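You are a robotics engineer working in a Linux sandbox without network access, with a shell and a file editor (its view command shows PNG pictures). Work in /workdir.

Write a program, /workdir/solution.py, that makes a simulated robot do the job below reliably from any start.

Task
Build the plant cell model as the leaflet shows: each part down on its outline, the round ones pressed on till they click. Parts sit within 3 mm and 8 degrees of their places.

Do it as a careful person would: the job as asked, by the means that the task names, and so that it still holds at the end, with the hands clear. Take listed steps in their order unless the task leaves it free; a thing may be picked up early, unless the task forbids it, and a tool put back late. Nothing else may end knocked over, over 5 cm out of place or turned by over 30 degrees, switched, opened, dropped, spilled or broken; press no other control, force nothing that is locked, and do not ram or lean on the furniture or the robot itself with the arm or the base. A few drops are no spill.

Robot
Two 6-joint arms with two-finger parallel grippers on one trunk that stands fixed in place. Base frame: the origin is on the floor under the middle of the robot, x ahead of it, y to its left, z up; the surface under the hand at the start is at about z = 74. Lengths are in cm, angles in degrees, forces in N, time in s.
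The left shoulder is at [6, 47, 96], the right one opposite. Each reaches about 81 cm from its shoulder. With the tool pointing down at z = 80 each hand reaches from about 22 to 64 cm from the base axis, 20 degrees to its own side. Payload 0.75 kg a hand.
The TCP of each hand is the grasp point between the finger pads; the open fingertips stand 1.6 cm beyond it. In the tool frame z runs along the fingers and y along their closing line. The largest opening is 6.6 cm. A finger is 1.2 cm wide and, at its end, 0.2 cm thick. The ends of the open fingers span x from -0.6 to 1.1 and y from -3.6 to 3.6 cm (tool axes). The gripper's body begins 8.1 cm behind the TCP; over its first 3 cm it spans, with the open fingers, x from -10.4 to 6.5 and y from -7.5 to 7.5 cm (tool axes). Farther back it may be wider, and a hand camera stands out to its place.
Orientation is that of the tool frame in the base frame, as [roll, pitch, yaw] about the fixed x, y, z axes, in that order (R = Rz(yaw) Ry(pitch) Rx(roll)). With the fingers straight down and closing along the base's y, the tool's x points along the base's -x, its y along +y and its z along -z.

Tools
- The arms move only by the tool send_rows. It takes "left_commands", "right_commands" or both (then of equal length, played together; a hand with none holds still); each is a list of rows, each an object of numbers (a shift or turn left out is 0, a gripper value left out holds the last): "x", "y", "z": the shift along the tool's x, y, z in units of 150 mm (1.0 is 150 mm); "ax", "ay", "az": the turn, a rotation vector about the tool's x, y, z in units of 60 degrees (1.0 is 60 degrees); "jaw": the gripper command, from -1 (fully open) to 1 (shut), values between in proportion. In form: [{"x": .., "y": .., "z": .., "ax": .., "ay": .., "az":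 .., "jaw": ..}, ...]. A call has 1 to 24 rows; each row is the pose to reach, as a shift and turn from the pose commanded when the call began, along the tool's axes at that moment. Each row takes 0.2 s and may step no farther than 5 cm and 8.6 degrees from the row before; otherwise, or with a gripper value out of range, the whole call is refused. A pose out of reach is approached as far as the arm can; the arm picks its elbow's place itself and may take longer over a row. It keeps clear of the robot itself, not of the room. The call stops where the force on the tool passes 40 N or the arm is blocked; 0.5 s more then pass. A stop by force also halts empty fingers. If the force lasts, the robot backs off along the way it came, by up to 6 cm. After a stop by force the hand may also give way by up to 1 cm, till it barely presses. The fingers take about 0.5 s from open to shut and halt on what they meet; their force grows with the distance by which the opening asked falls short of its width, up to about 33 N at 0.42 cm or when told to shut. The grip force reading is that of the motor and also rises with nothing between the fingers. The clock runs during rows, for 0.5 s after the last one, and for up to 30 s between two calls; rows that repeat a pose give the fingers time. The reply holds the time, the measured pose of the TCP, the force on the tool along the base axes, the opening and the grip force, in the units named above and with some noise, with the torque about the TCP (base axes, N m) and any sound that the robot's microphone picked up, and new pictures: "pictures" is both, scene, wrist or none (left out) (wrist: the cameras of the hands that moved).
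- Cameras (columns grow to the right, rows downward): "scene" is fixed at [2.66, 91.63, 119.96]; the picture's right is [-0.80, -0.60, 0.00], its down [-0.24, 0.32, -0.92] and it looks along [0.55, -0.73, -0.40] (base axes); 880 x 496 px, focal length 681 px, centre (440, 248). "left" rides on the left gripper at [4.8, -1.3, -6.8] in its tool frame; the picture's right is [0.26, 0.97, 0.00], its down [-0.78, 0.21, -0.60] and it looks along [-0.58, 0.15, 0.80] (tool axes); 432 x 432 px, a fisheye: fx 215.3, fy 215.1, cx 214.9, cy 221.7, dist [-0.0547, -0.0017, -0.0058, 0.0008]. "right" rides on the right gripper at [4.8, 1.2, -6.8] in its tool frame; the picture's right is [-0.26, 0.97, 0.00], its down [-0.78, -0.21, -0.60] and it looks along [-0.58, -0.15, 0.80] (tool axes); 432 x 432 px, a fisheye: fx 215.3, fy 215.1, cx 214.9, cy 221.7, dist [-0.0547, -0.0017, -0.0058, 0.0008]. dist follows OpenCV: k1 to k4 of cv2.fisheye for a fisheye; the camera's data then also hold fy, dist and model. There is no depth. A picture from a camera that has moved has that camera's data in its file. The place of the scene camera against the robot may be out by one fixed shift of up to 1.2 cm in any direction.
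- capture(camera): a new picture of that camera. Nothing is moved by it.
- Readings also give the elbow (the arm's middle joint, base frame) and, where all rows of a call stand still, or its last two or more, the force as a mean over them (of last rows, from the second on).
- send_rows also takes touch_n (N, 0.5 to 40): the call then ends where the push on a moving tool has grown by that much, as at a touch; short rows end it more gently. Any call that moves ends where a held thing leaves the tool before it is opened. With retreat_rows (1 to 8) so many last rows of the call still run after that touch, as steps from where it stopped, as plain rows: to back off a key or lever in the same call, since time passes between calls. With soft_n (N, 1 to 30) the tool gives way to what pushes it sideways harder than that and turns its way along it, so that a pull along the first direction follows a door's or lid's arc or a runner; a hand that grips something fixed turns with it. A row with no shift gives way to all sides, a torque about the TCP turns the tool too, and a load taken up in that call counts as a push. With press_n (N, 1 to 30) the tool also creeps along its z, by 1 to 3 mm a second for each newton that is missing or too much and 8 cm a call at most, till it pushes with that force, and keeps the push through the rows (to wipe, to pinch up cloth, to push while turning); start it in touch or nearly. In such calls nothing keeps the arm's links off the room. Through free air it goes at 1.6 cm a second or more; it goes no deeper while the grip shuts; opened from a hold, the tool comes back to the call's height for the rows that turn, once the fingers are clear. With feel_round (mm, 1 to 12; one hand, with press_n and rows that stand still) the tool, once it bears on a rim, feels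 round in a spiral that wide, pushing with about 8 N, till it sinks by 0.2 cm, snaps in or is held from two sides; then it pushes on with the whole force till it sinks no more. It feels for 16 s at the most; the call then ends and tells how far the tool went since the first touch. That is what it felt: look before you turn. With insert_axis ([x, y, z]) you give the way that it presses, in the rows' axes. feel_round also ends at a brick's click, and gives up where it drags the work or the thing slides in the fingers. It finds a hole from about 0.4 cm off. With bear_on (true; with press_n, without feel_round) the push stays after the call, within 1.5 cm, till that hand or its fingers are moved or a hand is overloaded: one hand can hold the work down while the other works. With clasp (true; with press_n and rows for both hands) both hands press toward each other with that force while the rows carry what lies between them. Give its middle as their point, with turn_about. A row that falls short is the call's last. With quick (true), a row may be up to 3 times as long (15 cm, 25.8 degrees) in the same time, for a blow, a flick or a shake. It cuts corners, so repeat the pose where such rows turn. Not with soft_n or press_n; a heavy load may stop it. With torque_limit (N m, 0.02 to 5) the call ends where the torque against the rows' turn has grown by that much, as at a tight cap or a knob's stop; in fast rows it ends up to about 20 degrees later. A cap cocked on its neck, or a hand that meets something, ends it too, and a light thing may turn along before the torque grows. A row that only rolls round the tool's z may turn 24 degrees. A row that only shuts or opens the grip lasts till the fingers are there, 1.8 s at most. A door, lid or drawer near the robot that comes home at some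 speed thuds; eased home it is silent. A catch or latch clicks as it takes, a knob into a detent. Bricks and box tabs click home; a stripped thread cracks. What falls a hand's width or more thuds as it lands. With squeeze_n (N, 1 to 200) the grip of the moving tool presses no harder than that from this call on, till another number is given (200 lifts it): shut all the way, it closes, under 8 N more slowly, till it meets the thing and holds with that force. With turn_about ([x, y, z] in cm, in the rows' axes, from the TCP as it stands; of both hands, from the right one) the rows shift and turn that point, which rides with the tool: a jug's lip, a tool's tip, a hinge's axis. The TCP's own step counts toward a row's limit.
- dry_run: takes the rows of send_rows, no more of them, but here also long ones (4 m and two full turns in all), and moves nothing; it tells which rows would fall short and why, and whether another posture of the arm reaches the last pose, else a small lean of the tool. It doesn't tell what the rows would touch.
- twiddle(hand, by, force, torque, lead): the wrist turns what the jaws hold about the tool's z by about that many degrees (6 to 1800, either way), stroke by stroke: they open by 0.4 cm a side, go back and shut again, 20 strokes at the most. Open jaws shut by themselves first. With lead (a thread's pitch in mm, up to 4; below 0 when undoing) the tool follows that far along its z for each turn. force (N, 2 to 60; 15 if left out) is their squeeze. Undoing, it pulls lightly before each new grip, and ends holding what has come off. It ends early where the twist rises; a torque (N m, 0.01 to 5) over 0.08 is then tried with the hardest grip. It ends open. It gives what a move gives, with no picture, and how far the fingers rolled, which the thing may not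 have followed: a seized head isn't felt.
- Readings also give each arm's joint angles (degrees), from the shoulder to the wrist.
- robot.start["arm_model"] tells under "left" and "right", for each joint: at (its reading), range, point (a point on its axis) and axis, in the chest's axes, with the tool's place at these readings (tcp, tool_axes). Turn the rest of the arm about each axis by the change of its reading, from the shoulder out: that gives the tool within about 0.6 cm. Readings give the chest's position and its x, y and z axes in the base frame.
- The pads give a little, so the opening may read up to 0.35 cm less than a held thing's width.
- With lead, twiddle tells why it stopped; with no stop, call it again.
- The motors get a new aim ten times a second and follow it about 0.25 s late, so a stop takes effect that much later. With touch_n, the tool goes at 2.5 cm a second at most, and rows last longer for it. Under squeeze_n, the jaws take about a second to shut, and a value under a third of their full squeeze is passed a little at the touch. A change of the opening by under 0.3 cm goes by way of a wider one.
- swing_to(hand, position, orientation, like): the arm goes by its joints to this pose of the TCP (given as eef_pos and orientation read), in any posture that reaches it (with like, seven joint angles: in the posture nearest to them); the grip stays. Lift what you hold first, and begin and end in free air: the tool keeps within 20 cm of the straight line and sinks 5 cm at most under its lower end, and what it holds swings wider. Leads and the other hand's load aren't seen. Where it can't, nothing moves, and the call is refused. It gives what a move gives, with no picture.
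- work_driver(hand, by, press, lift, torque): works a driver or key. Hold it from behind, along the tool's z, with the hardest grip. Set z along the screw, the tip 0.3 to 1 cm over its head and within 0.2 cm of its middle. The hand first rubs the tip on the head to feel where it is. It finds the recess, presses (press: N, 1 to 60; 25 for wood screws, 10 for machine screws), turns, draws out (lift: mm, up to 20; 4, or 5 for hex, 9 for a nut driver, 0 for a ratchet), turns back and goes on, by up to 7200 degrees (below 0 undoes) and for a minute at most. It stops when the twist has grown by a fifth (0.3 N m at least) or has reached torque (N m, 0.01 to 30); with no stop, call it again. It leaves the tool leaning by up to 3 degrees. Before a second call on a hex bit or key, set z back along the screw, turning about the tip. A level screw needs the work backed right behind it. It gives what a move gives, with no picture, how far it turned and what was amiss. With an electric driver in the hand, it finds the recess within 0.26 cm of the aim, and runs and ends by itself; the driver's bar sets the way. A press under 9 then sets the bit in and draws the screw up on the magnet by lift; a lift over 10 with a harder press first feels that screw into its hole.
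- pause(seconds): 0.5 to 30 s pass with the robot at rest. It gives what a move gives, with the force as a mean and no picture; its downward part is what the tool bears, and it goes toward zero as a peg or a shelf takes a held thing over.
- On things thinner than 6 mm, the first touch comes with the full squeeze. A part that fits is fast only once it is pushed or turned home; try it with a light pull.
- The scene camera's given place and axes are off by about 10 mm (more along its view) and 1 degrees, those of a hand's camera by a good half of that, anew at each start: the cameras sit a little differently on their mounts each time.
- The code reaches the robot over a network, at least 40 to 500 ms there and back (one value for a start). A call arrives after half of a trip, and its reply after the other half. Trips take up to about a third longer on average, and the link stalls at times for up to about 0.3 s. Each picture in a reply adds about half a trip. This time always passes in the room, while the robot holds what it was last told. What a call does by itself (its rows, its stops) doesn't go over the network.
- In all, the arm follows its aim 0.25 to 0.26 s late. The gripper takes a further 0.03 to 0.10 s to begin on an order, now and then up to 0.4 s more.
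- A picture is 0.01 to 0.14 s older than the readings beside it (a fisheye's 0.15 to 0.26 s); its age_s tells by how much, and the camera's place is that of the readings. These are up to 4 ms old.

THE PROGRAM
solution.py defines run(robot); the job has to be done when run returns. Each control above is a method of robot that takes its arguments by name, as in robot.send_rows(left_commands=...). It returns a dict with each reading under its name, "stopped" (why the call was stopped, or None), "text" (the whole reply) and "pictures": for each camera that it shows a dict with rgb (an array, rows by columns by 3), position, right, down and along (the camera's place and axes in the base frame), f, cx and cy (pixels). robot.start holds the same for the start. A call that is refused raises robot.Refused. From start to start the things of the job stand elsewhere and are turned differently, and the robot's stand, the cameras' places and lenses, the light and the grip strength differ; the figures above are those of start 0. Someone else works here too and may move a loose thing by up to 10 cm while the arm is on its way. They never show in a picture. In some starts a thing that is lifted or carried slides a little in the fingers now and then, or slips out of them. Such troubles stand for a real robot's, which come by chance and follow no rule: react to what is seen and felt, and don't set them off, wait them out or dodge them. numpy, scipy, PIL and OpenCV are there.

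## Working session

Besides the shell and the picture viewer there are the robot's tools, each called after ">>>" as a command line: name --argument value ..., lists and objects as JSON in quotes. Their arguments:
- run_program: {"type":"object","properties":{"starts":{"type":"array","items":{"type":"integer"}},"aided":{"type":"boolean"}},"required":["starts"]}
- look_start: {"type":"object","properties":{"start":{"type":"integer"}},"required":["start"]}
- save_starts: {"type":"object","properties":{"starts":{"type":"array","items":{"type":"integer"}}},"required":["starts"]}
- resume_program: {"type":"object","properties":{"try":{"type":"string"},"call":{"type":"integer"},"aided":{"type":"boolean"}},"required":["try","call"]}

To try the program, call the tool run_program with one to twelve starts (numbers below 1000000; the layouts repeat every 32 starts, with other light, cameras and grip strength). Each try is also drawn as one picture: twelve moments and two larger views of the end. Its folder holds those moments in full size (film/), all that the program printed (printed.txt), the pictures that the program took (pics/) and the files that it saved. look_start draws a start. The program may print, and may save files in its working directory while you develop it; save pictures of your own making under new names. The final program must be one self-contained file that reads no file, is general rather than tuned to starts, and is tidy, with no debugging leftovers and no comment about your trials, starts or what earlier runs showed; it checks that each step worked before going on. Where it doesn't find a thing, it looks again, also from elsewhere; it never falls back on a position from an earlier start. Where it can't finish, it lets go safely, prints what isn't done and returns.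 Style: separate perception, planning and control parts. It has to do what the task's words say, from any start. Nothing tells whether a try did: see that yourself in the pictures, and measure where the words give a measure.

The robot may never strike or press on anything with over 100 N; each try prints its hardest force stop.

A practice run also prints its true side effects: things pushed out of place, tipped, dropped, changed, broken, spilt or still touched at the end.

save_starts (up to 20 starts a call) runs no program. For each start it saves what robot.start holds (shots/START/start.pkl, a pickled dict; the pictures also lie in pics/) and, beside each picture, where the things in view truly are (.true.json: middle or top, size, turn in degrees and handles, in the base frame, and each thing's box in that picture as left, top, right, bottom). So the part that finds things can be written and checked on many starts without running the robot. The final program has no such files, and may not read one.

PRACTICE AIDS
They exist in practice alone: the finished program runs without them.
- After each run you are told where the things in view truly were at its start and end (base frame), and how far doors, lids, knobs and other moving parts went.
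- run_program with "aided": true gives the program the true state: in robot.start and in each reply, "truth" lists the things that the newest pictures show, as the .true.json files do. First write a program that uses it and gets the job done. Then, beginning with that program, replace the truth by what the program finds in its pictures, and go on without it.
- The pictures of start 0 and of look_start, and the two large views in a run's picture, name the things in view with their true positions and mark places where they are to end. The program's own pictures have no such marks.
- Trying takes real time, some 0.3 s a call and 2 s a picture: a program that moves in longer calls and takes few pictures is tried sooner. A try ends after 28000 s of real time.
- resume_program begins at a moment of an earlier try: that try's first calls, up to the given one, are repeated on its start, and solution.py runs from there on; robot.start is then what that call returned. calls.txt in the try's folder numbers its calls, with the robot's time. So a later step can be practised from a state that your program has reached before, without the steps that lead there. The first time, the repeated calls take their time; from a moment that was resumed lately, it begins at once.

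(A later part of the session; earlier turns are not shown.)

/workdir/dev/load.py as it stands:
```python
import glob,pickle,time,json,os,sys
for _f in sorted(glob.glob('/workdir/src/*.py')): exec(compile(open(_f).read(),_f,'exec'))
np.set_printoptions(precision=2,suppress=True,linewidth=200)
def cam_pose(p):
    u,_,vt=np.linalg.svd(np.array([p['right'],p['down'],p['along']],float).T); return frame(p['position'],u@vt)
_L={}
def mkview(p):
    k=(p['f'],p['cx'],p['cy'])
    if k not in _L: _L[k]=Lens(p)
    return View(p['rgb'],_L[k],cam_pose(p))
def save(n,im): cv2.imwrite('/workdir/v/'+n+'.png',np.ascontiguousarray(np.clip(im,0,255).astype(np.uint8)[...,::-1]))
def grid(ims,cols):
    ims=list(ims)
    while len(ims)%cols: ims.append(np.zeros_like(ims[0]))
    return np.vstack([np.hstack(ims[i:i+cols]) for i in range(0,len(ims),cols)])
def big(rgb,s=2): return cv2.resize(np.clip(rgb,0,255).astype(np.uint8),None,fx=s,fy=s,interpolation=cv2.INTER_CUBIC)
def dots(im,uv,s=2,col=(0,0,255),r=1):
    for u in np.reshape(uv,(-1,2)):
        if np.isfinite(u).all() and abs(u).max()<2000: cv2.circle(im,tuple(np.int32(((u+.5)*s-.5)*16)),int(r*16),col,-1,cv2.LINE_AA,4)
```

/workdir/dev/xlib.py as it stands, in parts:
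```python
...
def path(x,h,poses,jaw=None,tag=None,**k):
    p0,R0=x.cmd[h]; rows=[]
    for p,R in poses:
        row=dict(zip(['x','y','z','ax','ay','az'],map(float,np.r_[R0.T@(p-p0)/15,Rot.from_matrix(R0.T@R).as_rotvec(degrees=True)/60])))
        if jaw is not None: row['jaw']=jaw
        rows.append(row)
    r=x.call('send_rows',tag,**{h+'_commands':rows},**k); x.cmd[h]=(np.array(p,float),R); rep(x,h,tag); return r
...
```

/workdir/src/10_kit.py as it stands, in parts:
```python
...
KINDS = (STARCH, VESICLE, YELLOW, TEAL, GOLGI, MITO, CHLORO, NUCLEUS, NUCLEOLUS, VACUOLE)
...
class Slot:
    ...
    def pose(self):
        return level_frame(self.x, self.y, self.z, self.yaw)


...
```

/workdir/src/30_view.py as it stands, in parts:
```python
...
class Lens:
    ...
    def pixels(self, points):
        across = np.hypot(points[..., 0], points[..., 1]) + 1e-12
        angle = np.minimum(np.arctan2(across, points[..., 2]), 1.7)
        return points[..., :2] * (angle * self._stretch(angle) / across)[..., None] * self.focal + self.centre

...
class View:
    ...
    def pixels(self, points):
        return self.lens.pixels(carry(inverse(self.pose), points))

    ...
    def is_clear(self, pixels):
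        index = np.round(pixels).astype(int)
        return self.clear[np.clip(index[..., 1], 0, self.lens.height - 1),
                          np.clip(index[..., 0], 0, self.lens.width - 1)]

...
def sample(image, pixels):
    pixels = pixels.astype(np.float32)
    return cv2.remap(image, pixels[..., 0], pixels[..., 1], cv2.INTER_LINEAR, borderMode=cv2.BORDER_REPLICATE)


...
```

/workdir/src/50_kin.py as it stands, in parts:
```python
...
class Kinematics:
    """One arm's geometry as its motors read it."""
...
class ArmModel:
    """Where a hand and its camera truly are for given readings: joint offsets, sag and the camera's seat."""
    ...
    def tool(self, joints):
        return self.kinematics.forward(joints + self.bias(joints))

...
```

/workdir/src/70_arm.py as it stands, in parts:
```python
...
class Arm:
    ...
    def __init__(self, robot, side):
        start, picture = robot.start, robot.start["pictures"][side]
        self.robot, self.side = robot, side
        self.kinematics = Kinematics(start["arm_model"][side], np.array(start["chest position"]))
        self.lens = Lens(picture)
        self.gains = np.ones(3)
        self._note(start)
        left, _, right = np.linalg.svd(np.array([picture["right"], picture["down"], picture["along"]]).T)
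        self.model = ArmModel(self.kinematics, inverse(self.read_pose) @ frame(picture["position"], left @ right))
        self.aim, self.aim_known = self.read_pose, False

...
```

>>> run_program --starts '[0,2,3,6,9,10,14,15]' --aided true

```text
start 0: the program ran to its end; ended at 223 s after 97 calls; force stops 0; side effects: none; picture: runs/007_start0/film.png
truly, at the start (base frame, cm): cell base middle [56.8, 11.7, 75.3], turned -95.0 degrees; blue vacuole middle [51.5, -14.9, 75.9], turned 162.0 degrees; green chloroplast middle [37.8, -1.7, 74.9], turned -10.0 degrees; green chloroplast middle [37.9, 47.6, 74.9], turned 82.0 degrees; green chloroplast middle [32.6, -20.1, 74.9], turned -150.0 degrees; orange mitochondrion middle [34.9, 35.1, 74.9], turned -164.0 degrees; orange mitochondrion middle [44.7, -31.6, 74.9], turned 8.0 degrees; orange mitochondrion middle [76.1, 50.3, 74.9], turned -48.0 degrees; pink golgi body middle [41.7, -8.6, 74.9], turned 176.0 degrees; teal reticulum middle [56.0, 35.6, 75.5], turned -133.0 degrees; yellow reticulum middle [50.7, 49.9, 75.5], turned -93.0 degrees; purple nucleus middle [66.6, 35.6, 76.0], turned 31.0 degrees; red vesicle middle [58.5, 44.8, 75.5], turned -76.0 degrees; red vesicle middle [63.9, -9.3, 75.5], turned 47.0 degrees; white starch grain middle [39.6, -27.3, 75.0], turned -90.0 degrees; black nucleolus middle [76.8, 43.2, 74.8], turned -83.0 degrees
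truly, at the end (base frame, cm): cell base middle [56.8, 11.7, 75.3], turned -95.0 degrees; blue vacuole middle [54.1, -19.4, 75.9], turned 167.0 degrees; green chloroplast middle [37.8, -1.7, 74.9], turned -10.0 degrees; green chloroplast middle [37.9, 47.6, 74.9], turned 82.0 degrees; green chloroplast middle [32.6, -20.1, 74.9], turned -150.0 degrees; orange mitochondrion middle [34.9, 35.1, 74.9], turned -164.0 degrees; orange mitochondrion middle [44.7, -31.6, 74.9], turned 8.0 degrees; orange mitochondrion middle [76.1, 50.3, 74.9], turned -48.0 degrees; pink golgi body middle [41.7, -8.6, 74.9], turned 176.0 degrees; teal reticulum middle [56.0, 35.6, 75.5], turned -133.0 degrees; yellow reticulum middle [50.7, 49.9, 75.5], turned -93.0 degrees; purple nucleus middle [66.6, 35.6, 76.0], turned 31.0 degrees; red vesicle middle [58.5, 44.8, 75.5], turned -76.0 degrees; red vesicle middle [63.9, -9.3, 75.5], turned 47.0 degrees; white starch grain middle [39.6, -27.3, 75.0], turned -90.0 degrees; black nucleolus middle [76.8, 43.2, 74.8], turned -83.0 degrees

start 2: the program ran to its end; ended at 191 s after 96 calls; force stops 0; side effects: none; picture: runs/007_start2/film.png
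truly, at the start (base frame, cm): cell base middle [47.6, 2.6, 75.3], turned -176.0 degrees; blue vacuole middle [55.4, -31.5, 75.9], turned -9.0 degrees; green chloroplast middle [38.9, -40.1, 74.9], turned -137.0 degrees; green chloroplast middle [35.2, 21.7, 74.9], turned 142.0 degrees; green chloroplast middle [35.1, -13.9, 74.9], turned 156.0 degrees; orange mitochondrion middle [56.6, 43.9, 74.9], turned 6.0 degrees; orange mitochondrion middle [47.8, -42.7, 74.9], turned -64.0 degrees; orange mitochondrion middle [68.4, 37.4, 74.9], turned -102.0 degrees; pink golgi body middle [47.6, -13.2, 74.9], turned 17.0 degrees; teal reticulum middle [52.4, 36.4, 75.5], turned 57.0 degrees; yellow reticulum middle [37.1, 40.0, 74.9], turned -130.0 degrees; purple nucleus middle [55.3, 26.4, 76.0], turned -105.0 degrees; red vesicle middle [54.4, 18.5, 74.9], turned 18.0 degrees; red vesicle middle [33.9, -20.0, 74.9], turned -175.0 degrees; white starch grain middle [37.0, -34.4, 75.0], turned 109.0 degrees; black nucleolus middle [43.7, 35.0, 75.4], turned -88.0 degrees
truly, at the end (base frame, cm): cell base middle [47.6, 2.7, 75.3], turned -177.0 degrees; blue vacuole middle [55.4, -31.5, 75.9], turned -9.0 degrees; green chloroplast middle [38.9, -40.1, 74.9], turned -137.0 degrees; green chloroplast middle [35.2, 21.7, 74.9], turned 142.0 degrees; green chloroplast middle [35.1, -13.9, 74.9], turned 156.0 degrees; orange mitochondrion middle [47.8, -42.7, 74.9], turned -64.0 degrees; pink golgi body middle [47.6, -13.2, 74.9], turned 17.0 degrees; yellow reticulum middle [37.1, 40.0, 74.9], turned -130.0 degrees; purple nucleus middle [55.3, 26.4, 76.0], turned -105.0 degrees; red vesicle middle [54.4, 18.5, 74.9], turned 18.0 degrees; red vesicle middle [33.9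, -20.0, 74.9], turned -175.0 degrees; white starch grain middle [37.0, -34.4, 75.0], turned 109.0 degrees; black nucleolus middle [43.7, 35.0, 75.4], turned -88.0 degrees; yellow face cloth middle [29.1, -67.0, 75.5]; red sock middle [51.7, -58.0, 74.4]; parts board middle [52.0, -26.5, 74.5], turned -90.0 degrees

start 3: the program ran to its end; ended at 230 s after 98 calls; force stops 0; side effects: none; picture: runs/007_start3/film.png
truly, at the start (base frame, cm): cell base middle [42.5, 0.4, 75.3], turned -10.0 degrees; blue vacuole middle [51.9, -30.2, 75.9], turned -67.0 degrees; green chloroplast middle [44.1, -43.6, 74.9], turned -156.0 degrees; green chloroplast middle [41.2, 37.5, 75.5], turned -87.0 degrees; green chloroplast middle [58.0, -18.5, 75.5], turned -32.0 degrees; orange mitochondrion middle [63.8, 17.2, 74.9], turned -104.0 degrees; orange mitochondrion middle [42.3, -30.8, 75.5], turned 121.0 degrees; orange mitochondrion middle [34.4, 25.8, 74.9], turned 136.0 degrees; pink golgi body middle [65.1, -39.8, 74.9], turned 86.0 degrees; teal reticulum middle [45.2, 25.9, 75.5], turned -26.0 degrees; yellow reticulum middle [68.9, 31.8, 74.9], turned -77.0 degrees; purple nucleus middle [69.1, 41.9, 75.4], turned -18.0 degrees; red vesicle middle [52.5, 30.3, 75.5], turned -33.0 degrees; red vesicle middle [64.0, -12.4, 74.9], turned -62.0 degrees; white starch grain middle [36.6, -18.2, 75.0], turned 74.0 degrees; black nucleolus middle [55.8, 25.0, 75.4], turned -34.0 degrees
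truly, at the end (base frame, cm): cell base middle [42.5, 0.4, 75.3], turned -10.0 degrees; blue vacuole middle [51.9, -30.2, 75.9], turned -67.0 degrees; green chloroplast middle [44.1, -43.6, 74.9], turned -156.0 degrees; green chloroplast middle [41.2, 37.5, 75.5], turned -87.0 degrees; green chloroplast middle [58.0, -18.5, 75.5], turned -32.0 degrees; orange mitochondrion middle [63.8, 17.2, 74.9], turned -104.0 degrees; orange mitochondrion middle [42.3, -30.8, 75.5], turned 121.0 degrees; orange mitochondrion middle [34.4, 25.8, 74.9], turned 136.0 degrees; pink golgi body middle [65.1, -39.8, 74.9], turned 86.0 degrees; teal reticulum middle [45.2, 25.9, 75.5], turned -26.0 degrees; yellow reticulum middle [68.9, 31.8, 74.9], turned -77.0 degrees; purple nucleus middle [69.1, 41.9, 75.4], turned -18.0 degrees; red vesicle middle [52.5, 30.3, 75.5], turned -33.0 degrees; red vesicle middle [64.0, -12.4, 74.9], turned -62.0 degrees; white starch grain middle [36.6, -18.2, 75.0], turned 74.0 degrees; black nucleolus middle [55.8, 25.0, 75.4], turned -34.0 degrees

start 6: the program ran to its end; ended at 185 s after 98 calls; force stops 0; side effects: none; picture: runs/007_start6/film.png
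truly, at the start (base frame, cm): cell base middle [51.8, -18.3, 75.3], turned 87.0 degrees; blue vacuole middle [57.0, -51.5, 75.9], turned -5.0 degrees; green chloroplast middle [35.6, -33.4, 74.9], turned -153.0 degrees; green chloroplast middle [28.1, 12.3, 74.9], turned 47.0 degrees; green chloroplast middle [59.5, -42.0, 75.5], turned 5.0 degrees; orange mitochondrion middle [37.4, 26.7, 74.9], turned 57.0 degrees; orange mitochondrion middle [36.6, -23.4, 74.9], turned -77.0 degrees; orange mitochondrion middle [32.6, -8.2, 74.9], turned -56.0 degrees; pink golgi body middle [24.6, -37.4, 74.9], turned 88.0 degrees; teal reticulum middle [62.1, 15.2, 75.5], turned -80.0 degrees; yellow reticulum middle [34.7, 4.7, 74.9], turned -160.0 degrees; purple nucleus middle [68.7, 10.6, 75.4], turned -161.0 degrees; red vesicle middle [46.1, 31.4, 74.9], turned -112.0 degrees; red vesicle middle [51.5, -61.7, 74.9], turned -4.0 degrees; white starch grain middle [44.3, -47.8, 75.6], turned 106.0 degrees; black nucleolus middle [56.4, 8.4, 75.4], turned -30.0 degrees
truly, at the end (base frame, cm): cell base middle [51.8, -18.3, 75.3], turned 87.0 degrees; blue vacuole middle [57.0, -51.5, 75.9], turned -5.0 degrees; green chloroplast middle [35.6, -33.4, 74.9], turned -153.0 degrees; green chloroplast middle [28.1, 12.3, 74.9], turned 47.0 degrees; green chloroplast middle [59.5, -42.0, 75.5], turned 5.0 degrees; orange mitochondrion middle [37.4, 26.7, 74.9], turned 57.0 degrees; orange mitochondrion middle [36.6, -23.4, 74.9], turned -77.0 degrees; orange mitochondrion middle [32.6, -8.2, 74.9], turned -56.0 degrees; pink golgi body middle [24.6, -37.4, 74.9], turned 88.0 degrees; teal reticulum middle [62.1, 15.2, 75.5], turned -80.0 degrees; yellow reticulum middle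 [34.7, 4.7, 74.9], turned -160.0 degrees; purple nucleus middle [68.7, 10.6, 75.4], turned -161.0 degrees; red vesicle middle [46.1, 31.4, 74.9], turned -112.0 degrees; black nucleolus middle [56.4, 8.4, 75.4], turned -30.0 degrees; orange t-shirt middle [57.7, 36.5, 77.7]; parts board middle [52.0, -46.5, 74.5], turned -90.0 degrees

start 9: the program ran to its end; ended at 199 s after 98 calls; force stops 0; side effects: none; picture: runs/007_start9/film.png
truly, at the start (base frame, cm): cell base middle [48.4, 4.3, 75.3], turned -157.0 degrees; blue vacuole middle [59.0, -29.7, 75.9], turned -8.0 degrees; green chloroplast middle [42.4, -18.2, 75.5], turned -6.0 degrees; green chloroplast middle [48.5, 24.1, 75.5], turned -14.0 degrees; green chloroplast middle [49.7, -42.7, 74.9], turned 148.0 degrees; orange mitochondrion middle [46.9, 37.8, 75.5], turned -103.0 degrees; orange mitochondrion middle [33.9, -42.2, 74.9], turned -52.0 degrees; orange mitochondrion middle [36.5, 24.4, 74.9], turned 106.0 degrees; pink golgi body middle [47.7, -30.1, 75.5], turned 112.0 degrees; teal reticulum middle [60.4, 39.6, 75.5], turned -71.0 degrees; yellow reticulum middle [30.8, 25.0, 74.9], turned -58.0 degrees; purple nucleus middle [72.0, 33.0, 75.4], turned 17.0 degrees; red vesicle middle [73.7, 27.2, 74.9], turned -161.0 degrees; red vesicle middle [32.3, -24.8, 74.9], turned -66.0 degrees; white starch grain middle [32.7, -15.6, 75.0], turned 157.0 degrees; black nucleolus middle [53.6, 39.9, 75.4], turned 129.0 degrees
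truly, at the end (base frame, cm): cell base middle [38.8, 4.5, 75.3], turned -157.0 degrees; blue vacuole middle [59.0, -29.7, 75.9], turned -8.0 degrees; green chloroplast middle [42.4, -18.2, 75.5], turned -6.0 degrees; green chloroplast middle [48.5, 24.1, 75.5], turned -14.0 degrees; green chloroplast middle [49.7, -42.7, 74.9], turned 148.0 degrees; orange mitochondrion middle [46.9, 37.8, 75.5], turned -103.0 degrees; orange mitochondrion middle [33.9, -42.2, 74.9], turned -52.0 degrees; orange mitochondrion middle [36.5, 24.4, 74.9], turned 106.0 degrees; pink golgi body middle [47.7, -30.1, 75.5], turned 112.0 degrees; teal reticulum middle [60.4, 39.6, 75.5], turned -71.0 degrees; yellow reticulum middle [30.8, 25.0, 74.9], turned -58.0 degrees; purple nucleus middle [72.0, 33.0, 75.4], turned 17.0 degrees; red vesicle middle [73.7, 27.2, 74.9], turned -161.0 degrees; red vesicle middle [32.3, -24.8, 74.9], turned -66.0 degrees; white starch grain middle [32.7, -15.6, 75.0], turned 157.0 degrees; black nucleolus middle [53.6, 39.9, 75.4], turned 129.0 degrees

start 10: the program ran to its end; ended at 200 s after 95 calls; force stops 0; side effects: none; picture: runs/007_start10/film.png
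truly, at the start (base frame, cm): cell base middle [52.7, -6.9, 75.3], turned -94.0 degrees; blue vacuole middle [57.0, -41.5, 75.9], turned -5.0 degrees; green chloroplast middle [60.5, -34.3, 75.5], turned -51.0 degrees; green chloroplast middle [49.6, 17.3, 75.5], turned -113.0 degrees; green chloroplast middle [65.2, -52.1, 74.9], turned 58.0 degrees; orange mitochondrion middle [68.8, 18.3, 74.9], turned -48.0 degrees; orange mitochondrion middle [41.0, -50.2, 74.9], turned 55.0 degrees; orange mitochondrion middle [59.2, 23.5, 75.5], turned -8.0 degrees; pink golgi body middle [57.4, -28.9, 75.5], turned 9.0 degrees; teal reticulum middle [48.5, 26.9, 75.5], turned -173.0 degrees; yellow reticulum middle [74.0, 23.7, 74.9], turned -107.0 degrees; purple nucleus middle [27.5, 16.3, 75.4], turned -117.0 degrees; red vesicle middle [54.8, 24.3, 75.5], turned 160.0 degrees; red vesicle middle [33.6, -43.7, 74.9], turned 110.0 degrees; white starch grain middle [33.1, -31.2, 75.0], turned 41.0 degrees; black nucleolus middle [35.5, -14.4, 74.8], turned -26.0 degrees
truly, at the end (base frame, cm): cell base middle [52.7, -6.9, 75.3], turned -94.0 degrees; blue vacuole middle [57.0, -41.5, 75.9], turned -5.0 degrees; green chloroplast middle [57.7, -33.2, 75.5], turned -50.0 degrees; green chloroplast middle [49.6, 17.3, 75.5], turned -113.0 degrees; green chloroplast middle [65.2, -52.1, 74.9], turned 58.0 degrees; orange mitochondrion middle [41.0, -50.2, 74.9], turned 55.0 degrees; orange mitochondrion middle [59.2, 23.5, 75.5], turned -8.0 degrees; pink golgi body middle [57.4, -28.9, 75.5], turned 9.0 degrees; teal reticulum middle [48.5, 26.9, 75.5], turned -173.0 degrees; yellow reticulum middle [74.0, 23.7, 74.9], turned -107.0 degrees; purple nucleus middle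 [27.5, 16.3, 75.4], turned -117.0 degrees; red vesicle middle [54.8, 24.3, 75.5], turned 160.0 degrees; red vesicle middle [33.6, -43.7, 74.9], turned 110.0 degrees; white starch grain middle [33.1, -31.2, 75.0], turned 41.0 degrees; black nucleolus middle [35.5, -14.4, 74.8], turned -26.0 degrees; orange t-shirt middle [57.7, 46.5, 77.7]

start 14: the program ran to its end; ended at 197 s after 97 calls; force stops 0; side effects: none; picture: runs/007_start14/film.png
truly, at the start (base frame, cm): cell base middle [52.8, 7.4, 75.3], turned -89.0 degrees; blue vacuole middle [43.6, -18.3, 75.9], turned 90.0 degrees; green chloroplast middle [35.1, -13.6, 74.9], turned -120.0 degrees; green chloroplast middle [74.0, 34.7, 74.9], turned 64.0 degrees; green chloroplast middle [39.1, -34.3, 74.9], turned 130.0 degrees; orange mitochondrion middle [32.7, 31.6, 74.9], turned -10.0 degrees; orange mitochondrion middle [60.0, -40.3, 74.9], turned 102.0 degrees; orange mitochondrion middle [48.9, 43.2, 75.5], turned 103.0 degrees; pink golgi body middle [50.4, -19.8, 75.5], turned -89.0 degrees; teal reticulum middle [52.8, 31.6, 75.5], turned -103.0 degrees; yellow reticulum middle [23.5, 32.1, 74.9], turned -22.0 degrees; purple nucleus middle [35.0, 14.5, 75.4], turned 128.0 degrees; red vesicle middle [60.9, 34.6, 75.5], turned 157.0 degrees; red vesicle middle [29.1, -18.2, 74.9], turned -116.0 degrees; white starch grain middle [48.6, -35.9, 75.0], turned -38.0 degrees; black nucleolus middle [61.5, 25.5, 74.8], turned -140.0 degrees
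truly, at the end (base frame, cm): cell base middle [52.8, 7.4, 75.3], turned -89.0 degrees; blue vacuole middle [43.6, -18.3, 75.9], turned 90.0 degrees; green chloroplast middle [35.1, -13.6, 74.9], turned -120.0 degrees; green chloroplast middle [74.0, 34.7, 74.9], turned 64.0 degrees; green chloroplast middle [39.1, -34.3, 74.9], turned 130.0 degrees; orange mitochondrion middle [32.7, 31.6, 74.9], turned -10.0 degrees; orange mitochondrion middle [60.0, -40.3, 74.9], turned 102.0 degrees; orange mitochondrion middle [48.9, 43.2, 75.5], turned 103.0 degrees; pink golgi body middle [50.4, -19.8, 75.5], turned -89.0 degrees; teal reticulum middle [52.8, 31.6, 75.5], turned -103.0 degrees; yellow reticulum middle [23.5, 32.1, 74.9], turned -22.0 degrees; purple nucleus middle [35.0, 14.5, 75.4], turned 128.0 degrees; red vesicle middle [60.9, 34.6, 75.5], turned 157.0 degrees; red vesicle middle [29.1, -18.2, 74.9], turned -116.0 degrees; white starch grain middle [48.6, -35.9, 75.0], turned -38.0 degrees; black nucleolus middle [61.5, 25.5, 74.8], turned -140.0 degrees

start 15: the program ran to its end; ended at 200 s after 96 calls; force stops 0; side effects: none; picture: runs/007_start15/film.png
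truly, at the start (base frame, cm): cell base middle [52.8, 4.0, 75.3], turned -92.0 degrees; blue vacuole middle [31.1, -29.1, 75.3], turned -121.0 degrees; green chloroplast middle [43.1, -18.0, 75.5], turned -165.0 degrees; green chloroplast middle [31.0, 12.8, 74.9], turned -7.0 degrees; green chloroplast middle [31.1, -16.6, 74.9], turned 73.0 degrees; orange mitochondrion middle [36.4, 19.8, 74.9], turned -100.0 degrees; orange mitochondrion middle [65.5, -31.0, 74.9], turned -83.0 degrees; orange mitochondrion middle [48.4, 31.6, 75.5], turned 74.0 degrees; pink golgi body middle [59.1, -39.9, 74.9], turned 89.0 degrees; teal reticulum middle [28.6, 36.4, 74.9], turned 9.0 degrees; yellow reticulum middle [25.4, 25.2, 74.9], turned 161.0 degrees; purple nucleus middle [74.2, 34.9, 75.4], turned -66.0 degrees; red vesicle middle [52.8, 37.6, 75.5], turned -14.0 degrees; red vesicle middle [62.9, -38.4, 74.9], turned -112.0 degrees; white starch grain middle [37.1, -13.0, 75.0], turned 172.0 degrees; black nucleolus middle [37.2, 5.5, 74.8], turned -176.0 degrees
truly, at the end (base frame, cm): cell base middle [52.8, 4.0, 75.3], turned -92.0 degrees; blue vacuole middle [31.1, -29.1, 75.3], turned -121.0 degrees; green chloroplast middle [43.1, -18.0, 75.5], turned -165.0 degrees; green chloroplast middle [31.0, 12.8, 74.9], turned -7.0 degrees; green chloroplast middle [31.1, -16.6, 74.9], turned 73.0 degrees; orange mitochondrion middle [36.4, 19.8, 74.9], turned -100.0 degrees; orange mitochondrion middle [65.5, -31.0, 74.9], turned -83.0 degrees; orange mitochondrion middle [48.4, 31.6, 75.5], turned 74.0 degrees; pink golgi body middle [59.1, -39.9, 74.9], turned 89.0 degrees; teal reticulum middle [28.6, 36.4, 74.9], turned 9.0 degrees; yellow reticulum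 middle [25.4, 25.2, 74.9], turned 161.0 degrees; purple nucleus middle [74.2, 34.9, 75.4], turned -66.0 degrees; red vesicle middle [52.8, 37.6, 75.5], turned -14.0 degrees; red vesicle middle [62.9, -38.4, 74.9], turned -112.0 degrees; white starch grain middle [37.1, -13.0, 75.0], turned 172.0 degrees; black nucleolus middle [37.2, 5.5, 74.8], turned -176.0 degrees
```

```bash
cd /workdir; for s in 0 2 3 6 9 10 14 15; do echo "== $s"; grep -E "^(rim|dragged|real|search|NOT|no reach|   !)" runs/007_start$s/log.txt | cut -c1-200; done; grep -E "^(cal|\[|misses)" runs/007_start0/log.txt | cut -c1-250
```

```text
== 0
search [(0, 124), (42, 124)] [56.77 10.96 76.3 ] -96.17885630185688 [56.8, 11.7, 75.3] -95.0
rim left 0 0.0 [-0.03  0.36 -0.74 -0.87 -0.1  -0.19] [-1.5  1.7  0.8]
dragged 16 True 0.0 [ 0.24 -0.06  0.31] [-0.04  0.24 -0.31 -0.71 -0.08 -0.19] [-2.9  2.8 -2. ]
real time 271 clock 221.6 cpu 9
== 2
search [(12, 229), (343, 227)] [48.53  1.73 75.62] -176.2254733155758 [47.6, 2.6, 75.3] -176.0
rim left 0 0.81 [-0.17  0.1  -0.56 -0.66 -0.28 -0.29] [-4.9  4.4 -0.2]
   ! 92 send_rows stopped in row 4 (left hand): the held thing left the tool; the commanded pose is now the measured one []
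dragged 11.20664978280142 False 0.0 [ 9.46 -0.23  1.27] [-0.82  9.43 -1.27 -1.66 -0.85 -0.28] [-7.1 12.3  1.3]
real time 245 clock 190.9 cpu 10
== 3
search [(11, 245), (452, 245)] [42.94 -0.73 75.49] -12.83772201677002 [42.5, 0.4, 75.3] -10.0
rim left 0 0.0 [-0.28  0.46 -0.85 -1.02 -0.52  0.24] [ 3.7 -9.9  0.1]
dragged 5.983364009114624 True 0.0 [ 0.27 -0.14  0.42] [-0.08  0.29 -0.42 -0.79  0.1  -0.06] [ 2.4 -4.8 -2.2]
real time 284 clock 228.6 cpu 10
== 6
search [(249, 194), (15, 194)] [ 52.27 -18.44  75.6 ] 90.34458566112745 [51.8, -18.3, 75.3] 87.0
no reach purple nucleus [68.7 10.6 75.4]
rim right 0 0.0 [-0.42 -0.31 -0.9   0.85 -0.87 -0.07] [ 1.4  0.1 -1.5]
dragged 16 True 0.0 [0.2  0.34 0.43] [-0.35 -0.18 -0.43  0.47 -0.95  0.15] [-1.   1.8 -3.8]
real time 239 clock 184.4 cpu 9
== 9
search [(6, 185), (235, 185)] [47.48  5.25 77.  ] -160.69081712223527 [48.4, 4.3, 75.3] -157.0
rim left 0 0.89 [-0.    0.08 -0.28 -0.47 -0.13  0.01] [-1.3  1.9  0.3]
dragged 10.963477730068263 True 0.89 [1.41 0.25 0.32] [-0.3   1.4  -0.32 -1.34 -0.63 -0.79] [ 5.6  2.2 -0.5]
real time 270 clock 199.1 cpu 10
== 10
search [(9, 169), (280, 169)] [52.32 -6.22 75.19] -93.30013218724045 [52.7, -6.9, 75.3] -94.0
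no reach yellow reticulum [74.  23.7 74.9]
rim right 0 0.0 [-0.35 -0.22 -1.06  0.55 -0.71 -0.01] [-6.  -5.2 -0.9]
dragged 16 True 0.0 [0.25 0.41 0.79] [-0.42 -0.22 -0.79  0.67 -1.06 -0.31] [ 1.7  1.1 -0.6]
real time 267 clock 199.5 cpu 10
== 14
search [(2, 155), (101, 135)] [53.47  8.69 76.32] -89.10828670791894 [52.8, 7.4, 75.3] -89.0
rim left 0 0.0 [-0.18  0.31 -0.62 -0.64 -0.29 -0.05] [-4.6  5.1 -1.3]
dragged 16 True 0.0 [ 0.35 -0.29  0.47] [-0.29  0.35 -0.47 -0.74 -0.35  0.09] [-1.3  0.6 -2.9]
real time 252 clock 196.9 cpu 10
== 15
search [(5, 163), (194, 163)] [53.86  4.34 75.58] -93.40677814822271 [52.8, 4.0, 75.3] -92.0
rim left 0 0.0 [-0.19  0.24 -0.92 -0.43 -0.41  0.2 ] [-8.5 11.3 -1.6]
dragged 16 True 0.0 [ 0.29 -0.29  0.73] [-0.27  0.3  -0.73 -0.81 -0.66  0.09] [-0.6  2.7 -2.8]
real time 280 clock 199.4 cpu 10
cal left 465 200 [ 0.06  0.41 -1.15 -1.2  -0.2  -0.17] [55.73 11.35] -96.62
cal left 430 221 [-0.13  0.13 -0.36 -0.28 -0.39  0.15] [55.88 11.47] -96.24
cal left 462 182 [-0.43  0.08 -0.13 -0.44 -0.54  0.04] [55.98 11.69] -94.73
cal left 430 148 [-0.01 -0.28 -1.14  1.07 -0.03  0.19] [55.99 11.62] -94.91
cal left 472 229 [ 0.42 -0.05 -0.49  0.35  0.2   0.34] [55.93 11.59] -95.09
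[-0.   -0.14  0.03  0.83  2.24  1.37  0.   -0.01 -0.02  0.02 -0.18 -0.    0.1  -0.07 -0.7   0.69 -0.17 -0.21]
cal right 107 133 [-0.05 -0.45 -1.95  2.   -0.8   0.17] [56.47 12.17] -94.35
cal right 122 177 [-0.23  0.11 -1.31 -0.4  -1.49 -0.07] [56.4 12.1] -94.45
cal right 278 176 [-1.65  0.03 -1.8  -0.23 -2.47 -0.04] [56.39 12.13] -94.43
cal right 133 32 [ 0.02  0.35 -1.26 -1.49  0.36  0.06] [56.39 12.13] -94.43
cal right 361 141 [ 0.89  0.18 -1.39 -0.63  1.51 -0.32] [56.43 12.12] -94.47
[ 0.56 -0.01  0.1  -0.05 -0.88 -1.08  0.   -0.    0.01 -0.1  -0.03 -0.    0.32 -0.05  0.48 -0.02 -0.43 -0.42]
misses [ 0.2 -0.3 -0.2 -0.3 -0.2  0.2  0.  -0.2 -0.2 -0.1 -0.4  0.2  0.   0.6 -0.3 -0.2 -0.1 -0.3  0.1  0.4  0.1 -0.2  0.1 -0.1  0.5 -0.1  0.5 -0.   0.1 -0.  -0.3 -0.4 -0.1  0.3  0.4  0.3  0.2 -0.2 -0.1 -0.4  0.1  0.   0.1
[{'name': 'cell base', 'centre': [56.8, 11.7, 75.3], 'size': [30.0, 22.0, 2.7], 'yaw': -95.0, 'tilt': 0, 'foot_top_z': [74.0, 76.7]}]
```

```bash
cd /workdir
cat > dev/show.py <<'E'
from load import *
def getlog(run):
    L=pickle.load(open(f'/workdir/runs/{run}/log.pkl','rb')); E=pickle.load(open(f'/workdir/runs/{run}/extra.pkl','rb'))
    for e in E: e['pic']=L[e['i']][2]['pictures'][e['h']]; e['truth']=L[e['i']][2].get('truth')
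    f=f'/workdir/runs/{run}/models.pkl'
    if os.path.exists(f):
        M=pickle.load(open(f,'rb')); st=L[0][2]; mod={}
        for h,(vals,mount) in M.items():
            mod[h]=ArmModel(Kinematics(st['arm_model'][h],np.array(st['chest position'])),mount); mod[h].values=vals
        for e in E: m=mod[e['h']]; e['tool']=m.tool(e['joints']); e['mount']=m.mount; e['cam']=e['tool']@e['mount']; e['model']=m
    return L,E
def eview(e):
    v=mkview(e['pic']); v.pose=e['cam']; return v
def crop(e,s=3,box=(130,110,310,290),g=.8):
    im=big((e['pic']['rgb'][box[1]:box[3],box[0]:box[2]]/255.)**g*255,s); cv2.putText(im,f"{e['i']} {e['tag']} {e.get('kind','')}",(2,12),0,.45,(0,0,255),1); return im
S7=[0,2,3,6,9,10,14,15]
E
cd dev && python3 - <<'E'
from show import *
L,E=getlog('007_start0')
save('a',grid([e['pic']['rgb'] for e in E if e['tag']=='survey'],4))
E
```

```text
(no output)
```

View /workdir/v/a.png

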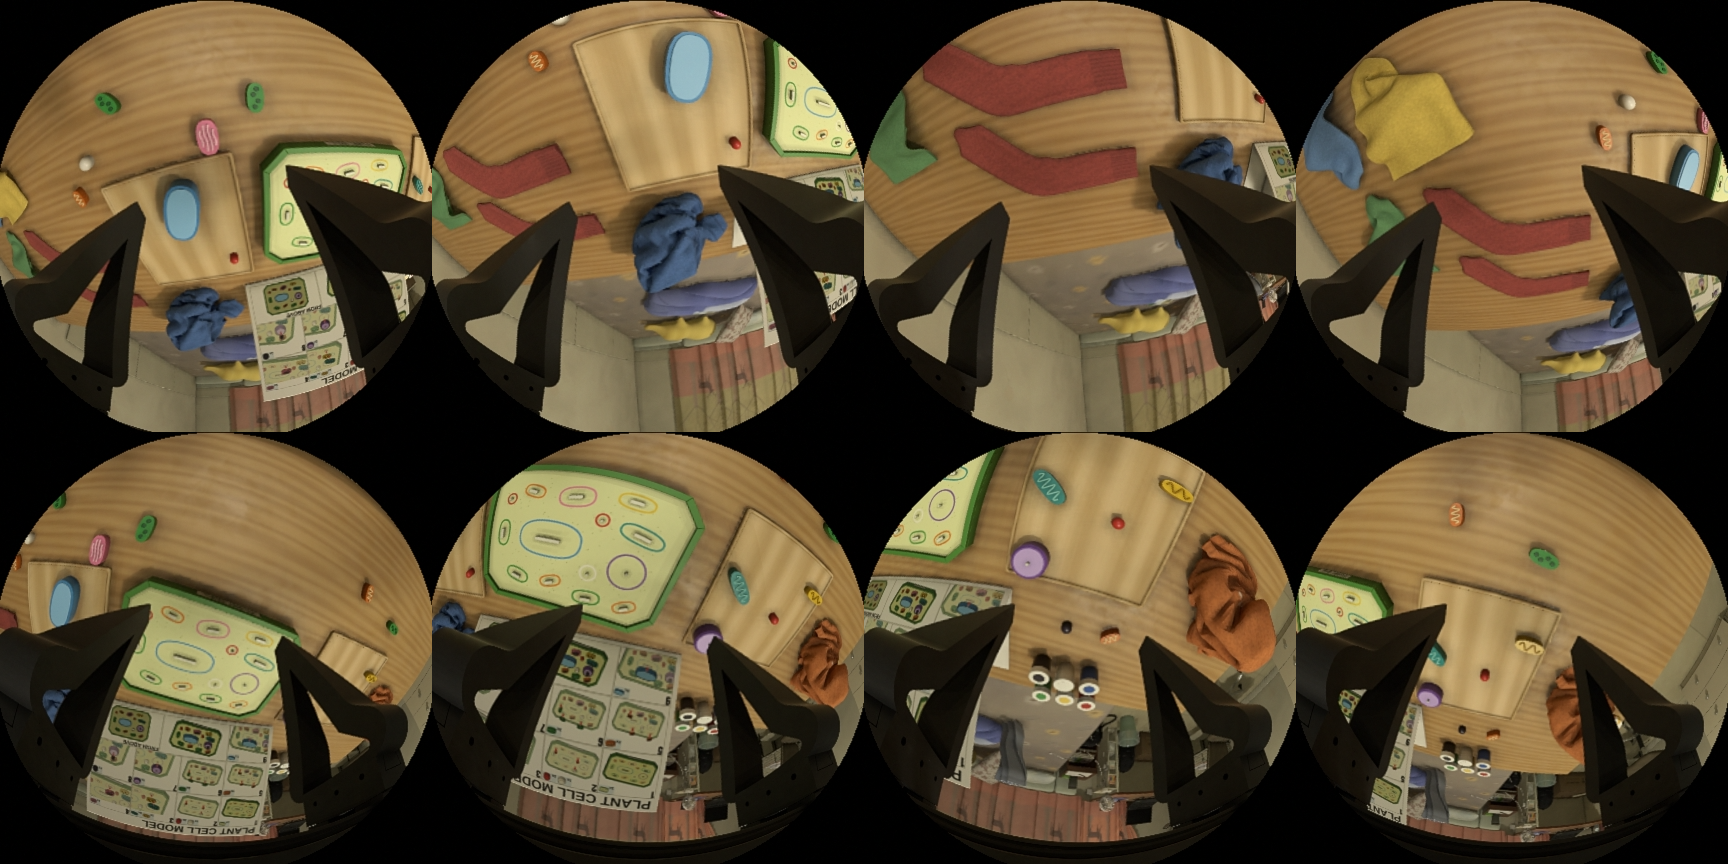

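```bash
cd /workdir/dev && python3 - <<'E'
from show import *
ims=[]
for s in S7:
    L,E=getlog(f'007_start{s}'); S=5
    X,Y=np.meshgrid(np.arange(100,10,-1/S),np.arange(80,-80,-1/S),indexing='ij'); P=np.stack([X,Y,0*X+74.3],-1)
    best=np.full(X.shape,1e9); im=np.zeros(X.shape+(3,))
    for e in E:
        if e['tag']!='survey': continue
        v=eview(e); px=v.pixels(P); c=sample(v.rgb,px); dark=cv2.dilate((cv2.blur(v.rgb.max(2),(7,7))<42).astype(np.uint8),np.ones((9,9)))
        d=np.linalg.norm(P-v.pose[:3,3],axis=-1)+100*sample(dark,px)*(px[...,1]>160)+1e9*~v.is_clear(px); m=d<best; im[m]=c[m]; best[m]=d[m]
    im=im.astype(np.uint8).copy()
    for x in range(20,100,20): cv2.putText(im,str(x),(0,(100-x)*S+4),0,.4,(255,255,255))
    for y in range(-60,80,20): cv2.putText(im,str(y),((80-y)*S-8,445),0,.4,(255,255,255))
    cv2.putText(im,str(s),(30,20),0,.7,(255,255,255),2); ims.append(im)
save('a',grid(ims,2))
E
```

```text
(no output)
```

View /workdir/v/a.png

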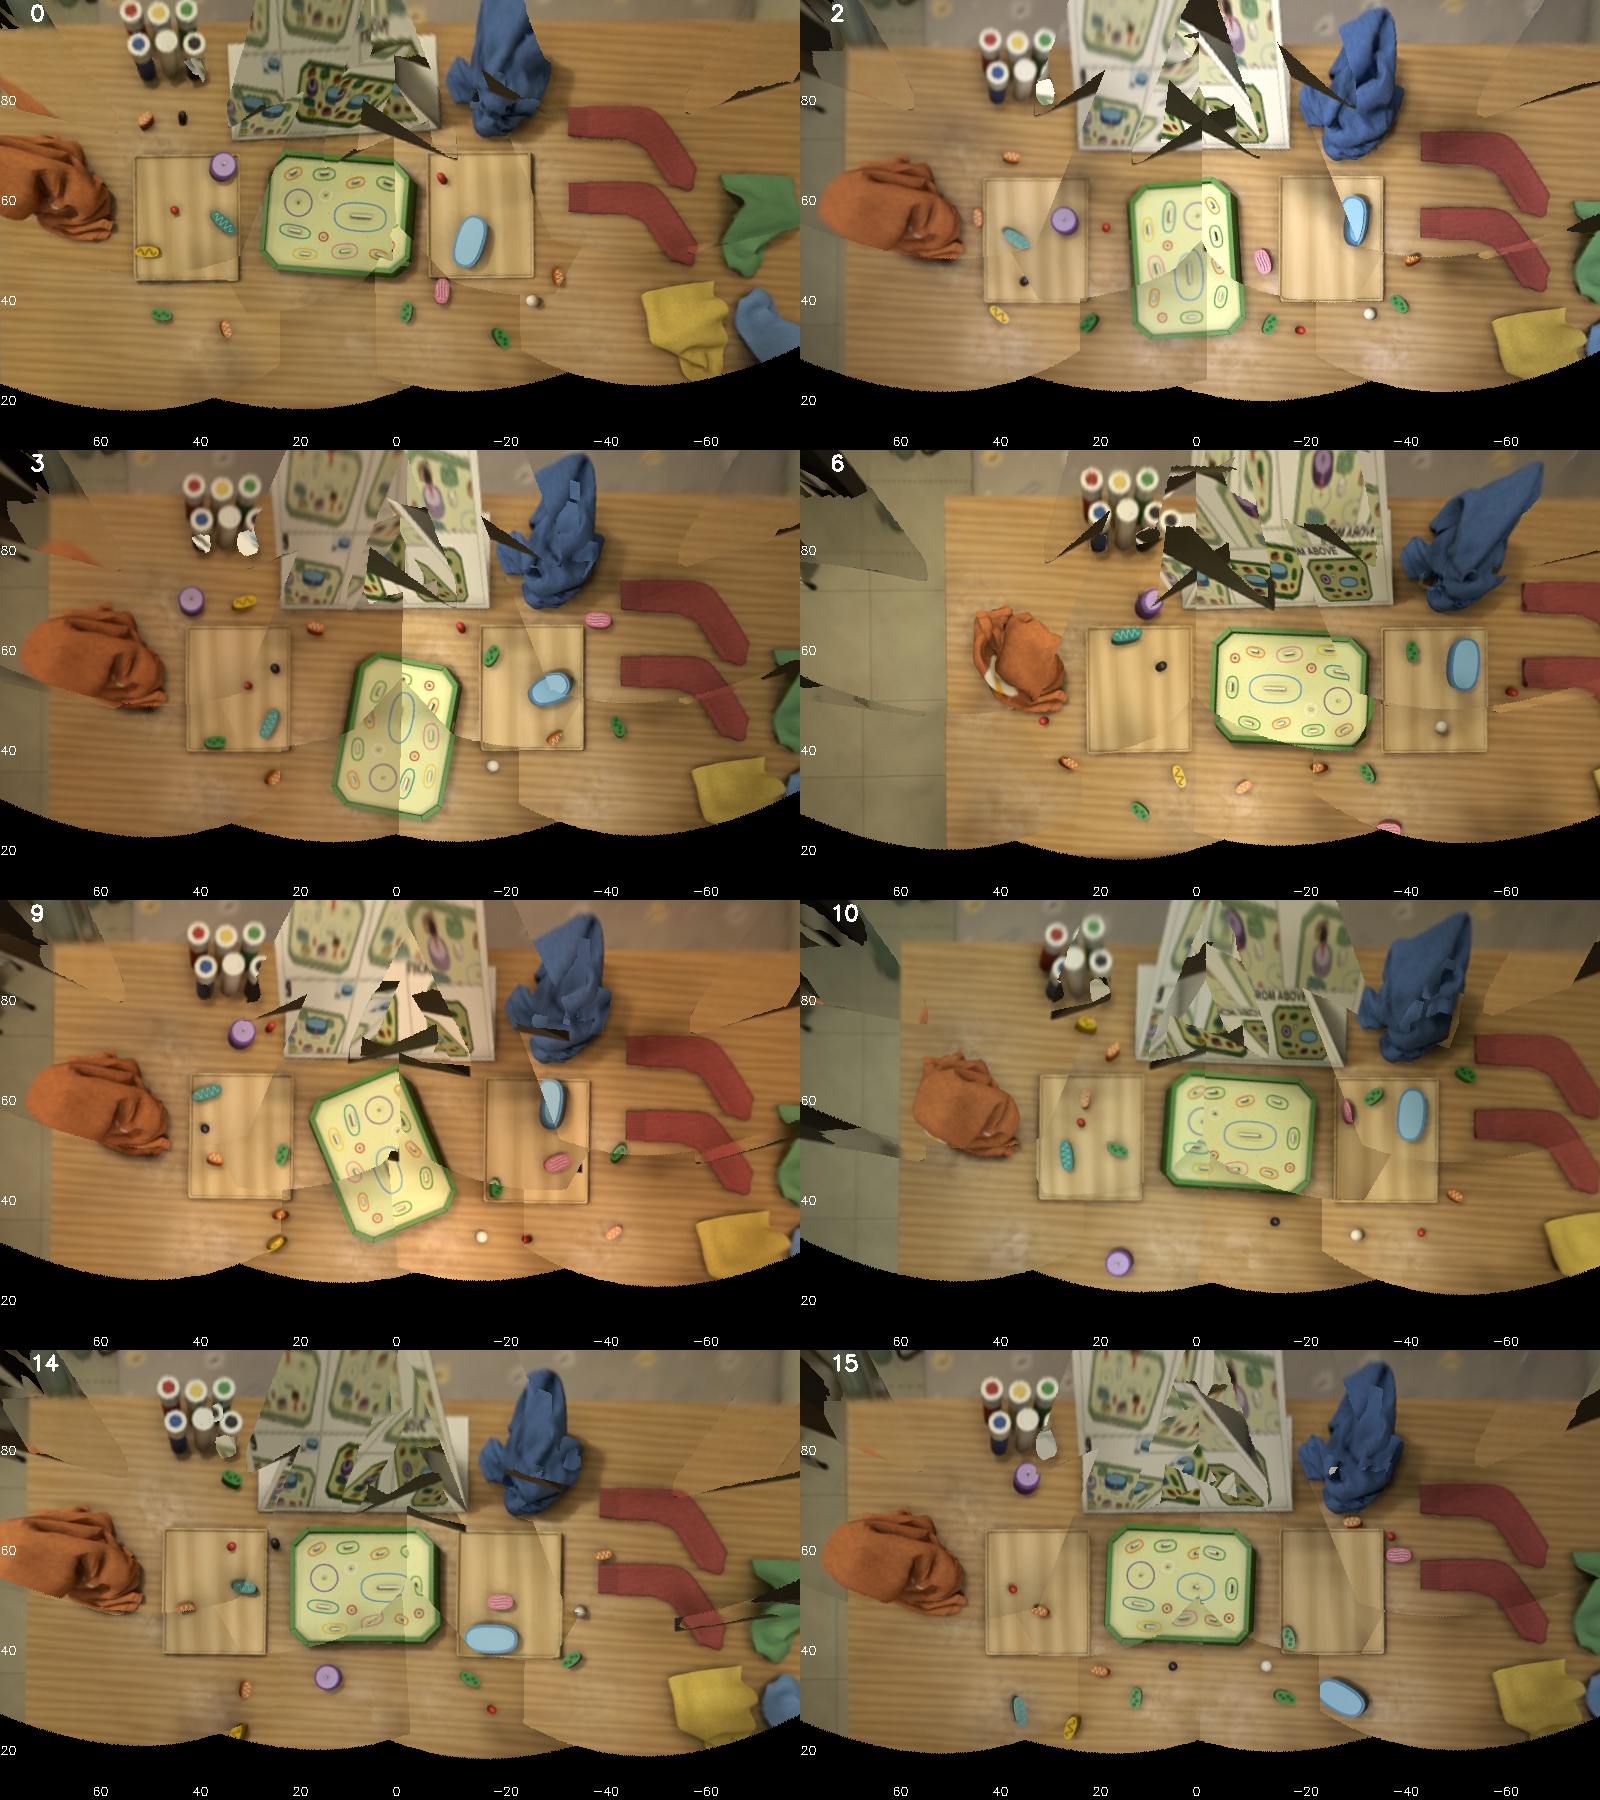

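```bash
cd /workdir/dev && python3 - <<'E'
from show import *
rows=[]
for s in S7:
    L,E=getlog(f'007_start{s}'); row=[]
    for k in KINDS:
        es=[e for e in E if e['tag']=='above' and e['kind']==k.name]
        if not es: row.append(np.zeros((190,190,3),np.uint8)); continue
        e=es[0]; v=eview(e); c=v.pixels(np.array(e['thing']['centre'])); r=max(32,int(k.length*11))
        im=cv2.getRectSubPix(v.rgb,(2*r,2*r),tuple(map(float,c))); row.append(cv2.resize(np.clip(im,0,255).astype(np.uint8),(190,190),interpolation=cv2.INTER_CUBIC))
    rows.append(np.hstack(row))
save('a',np.vstack(rows))
E
```

```text
(no output)
```

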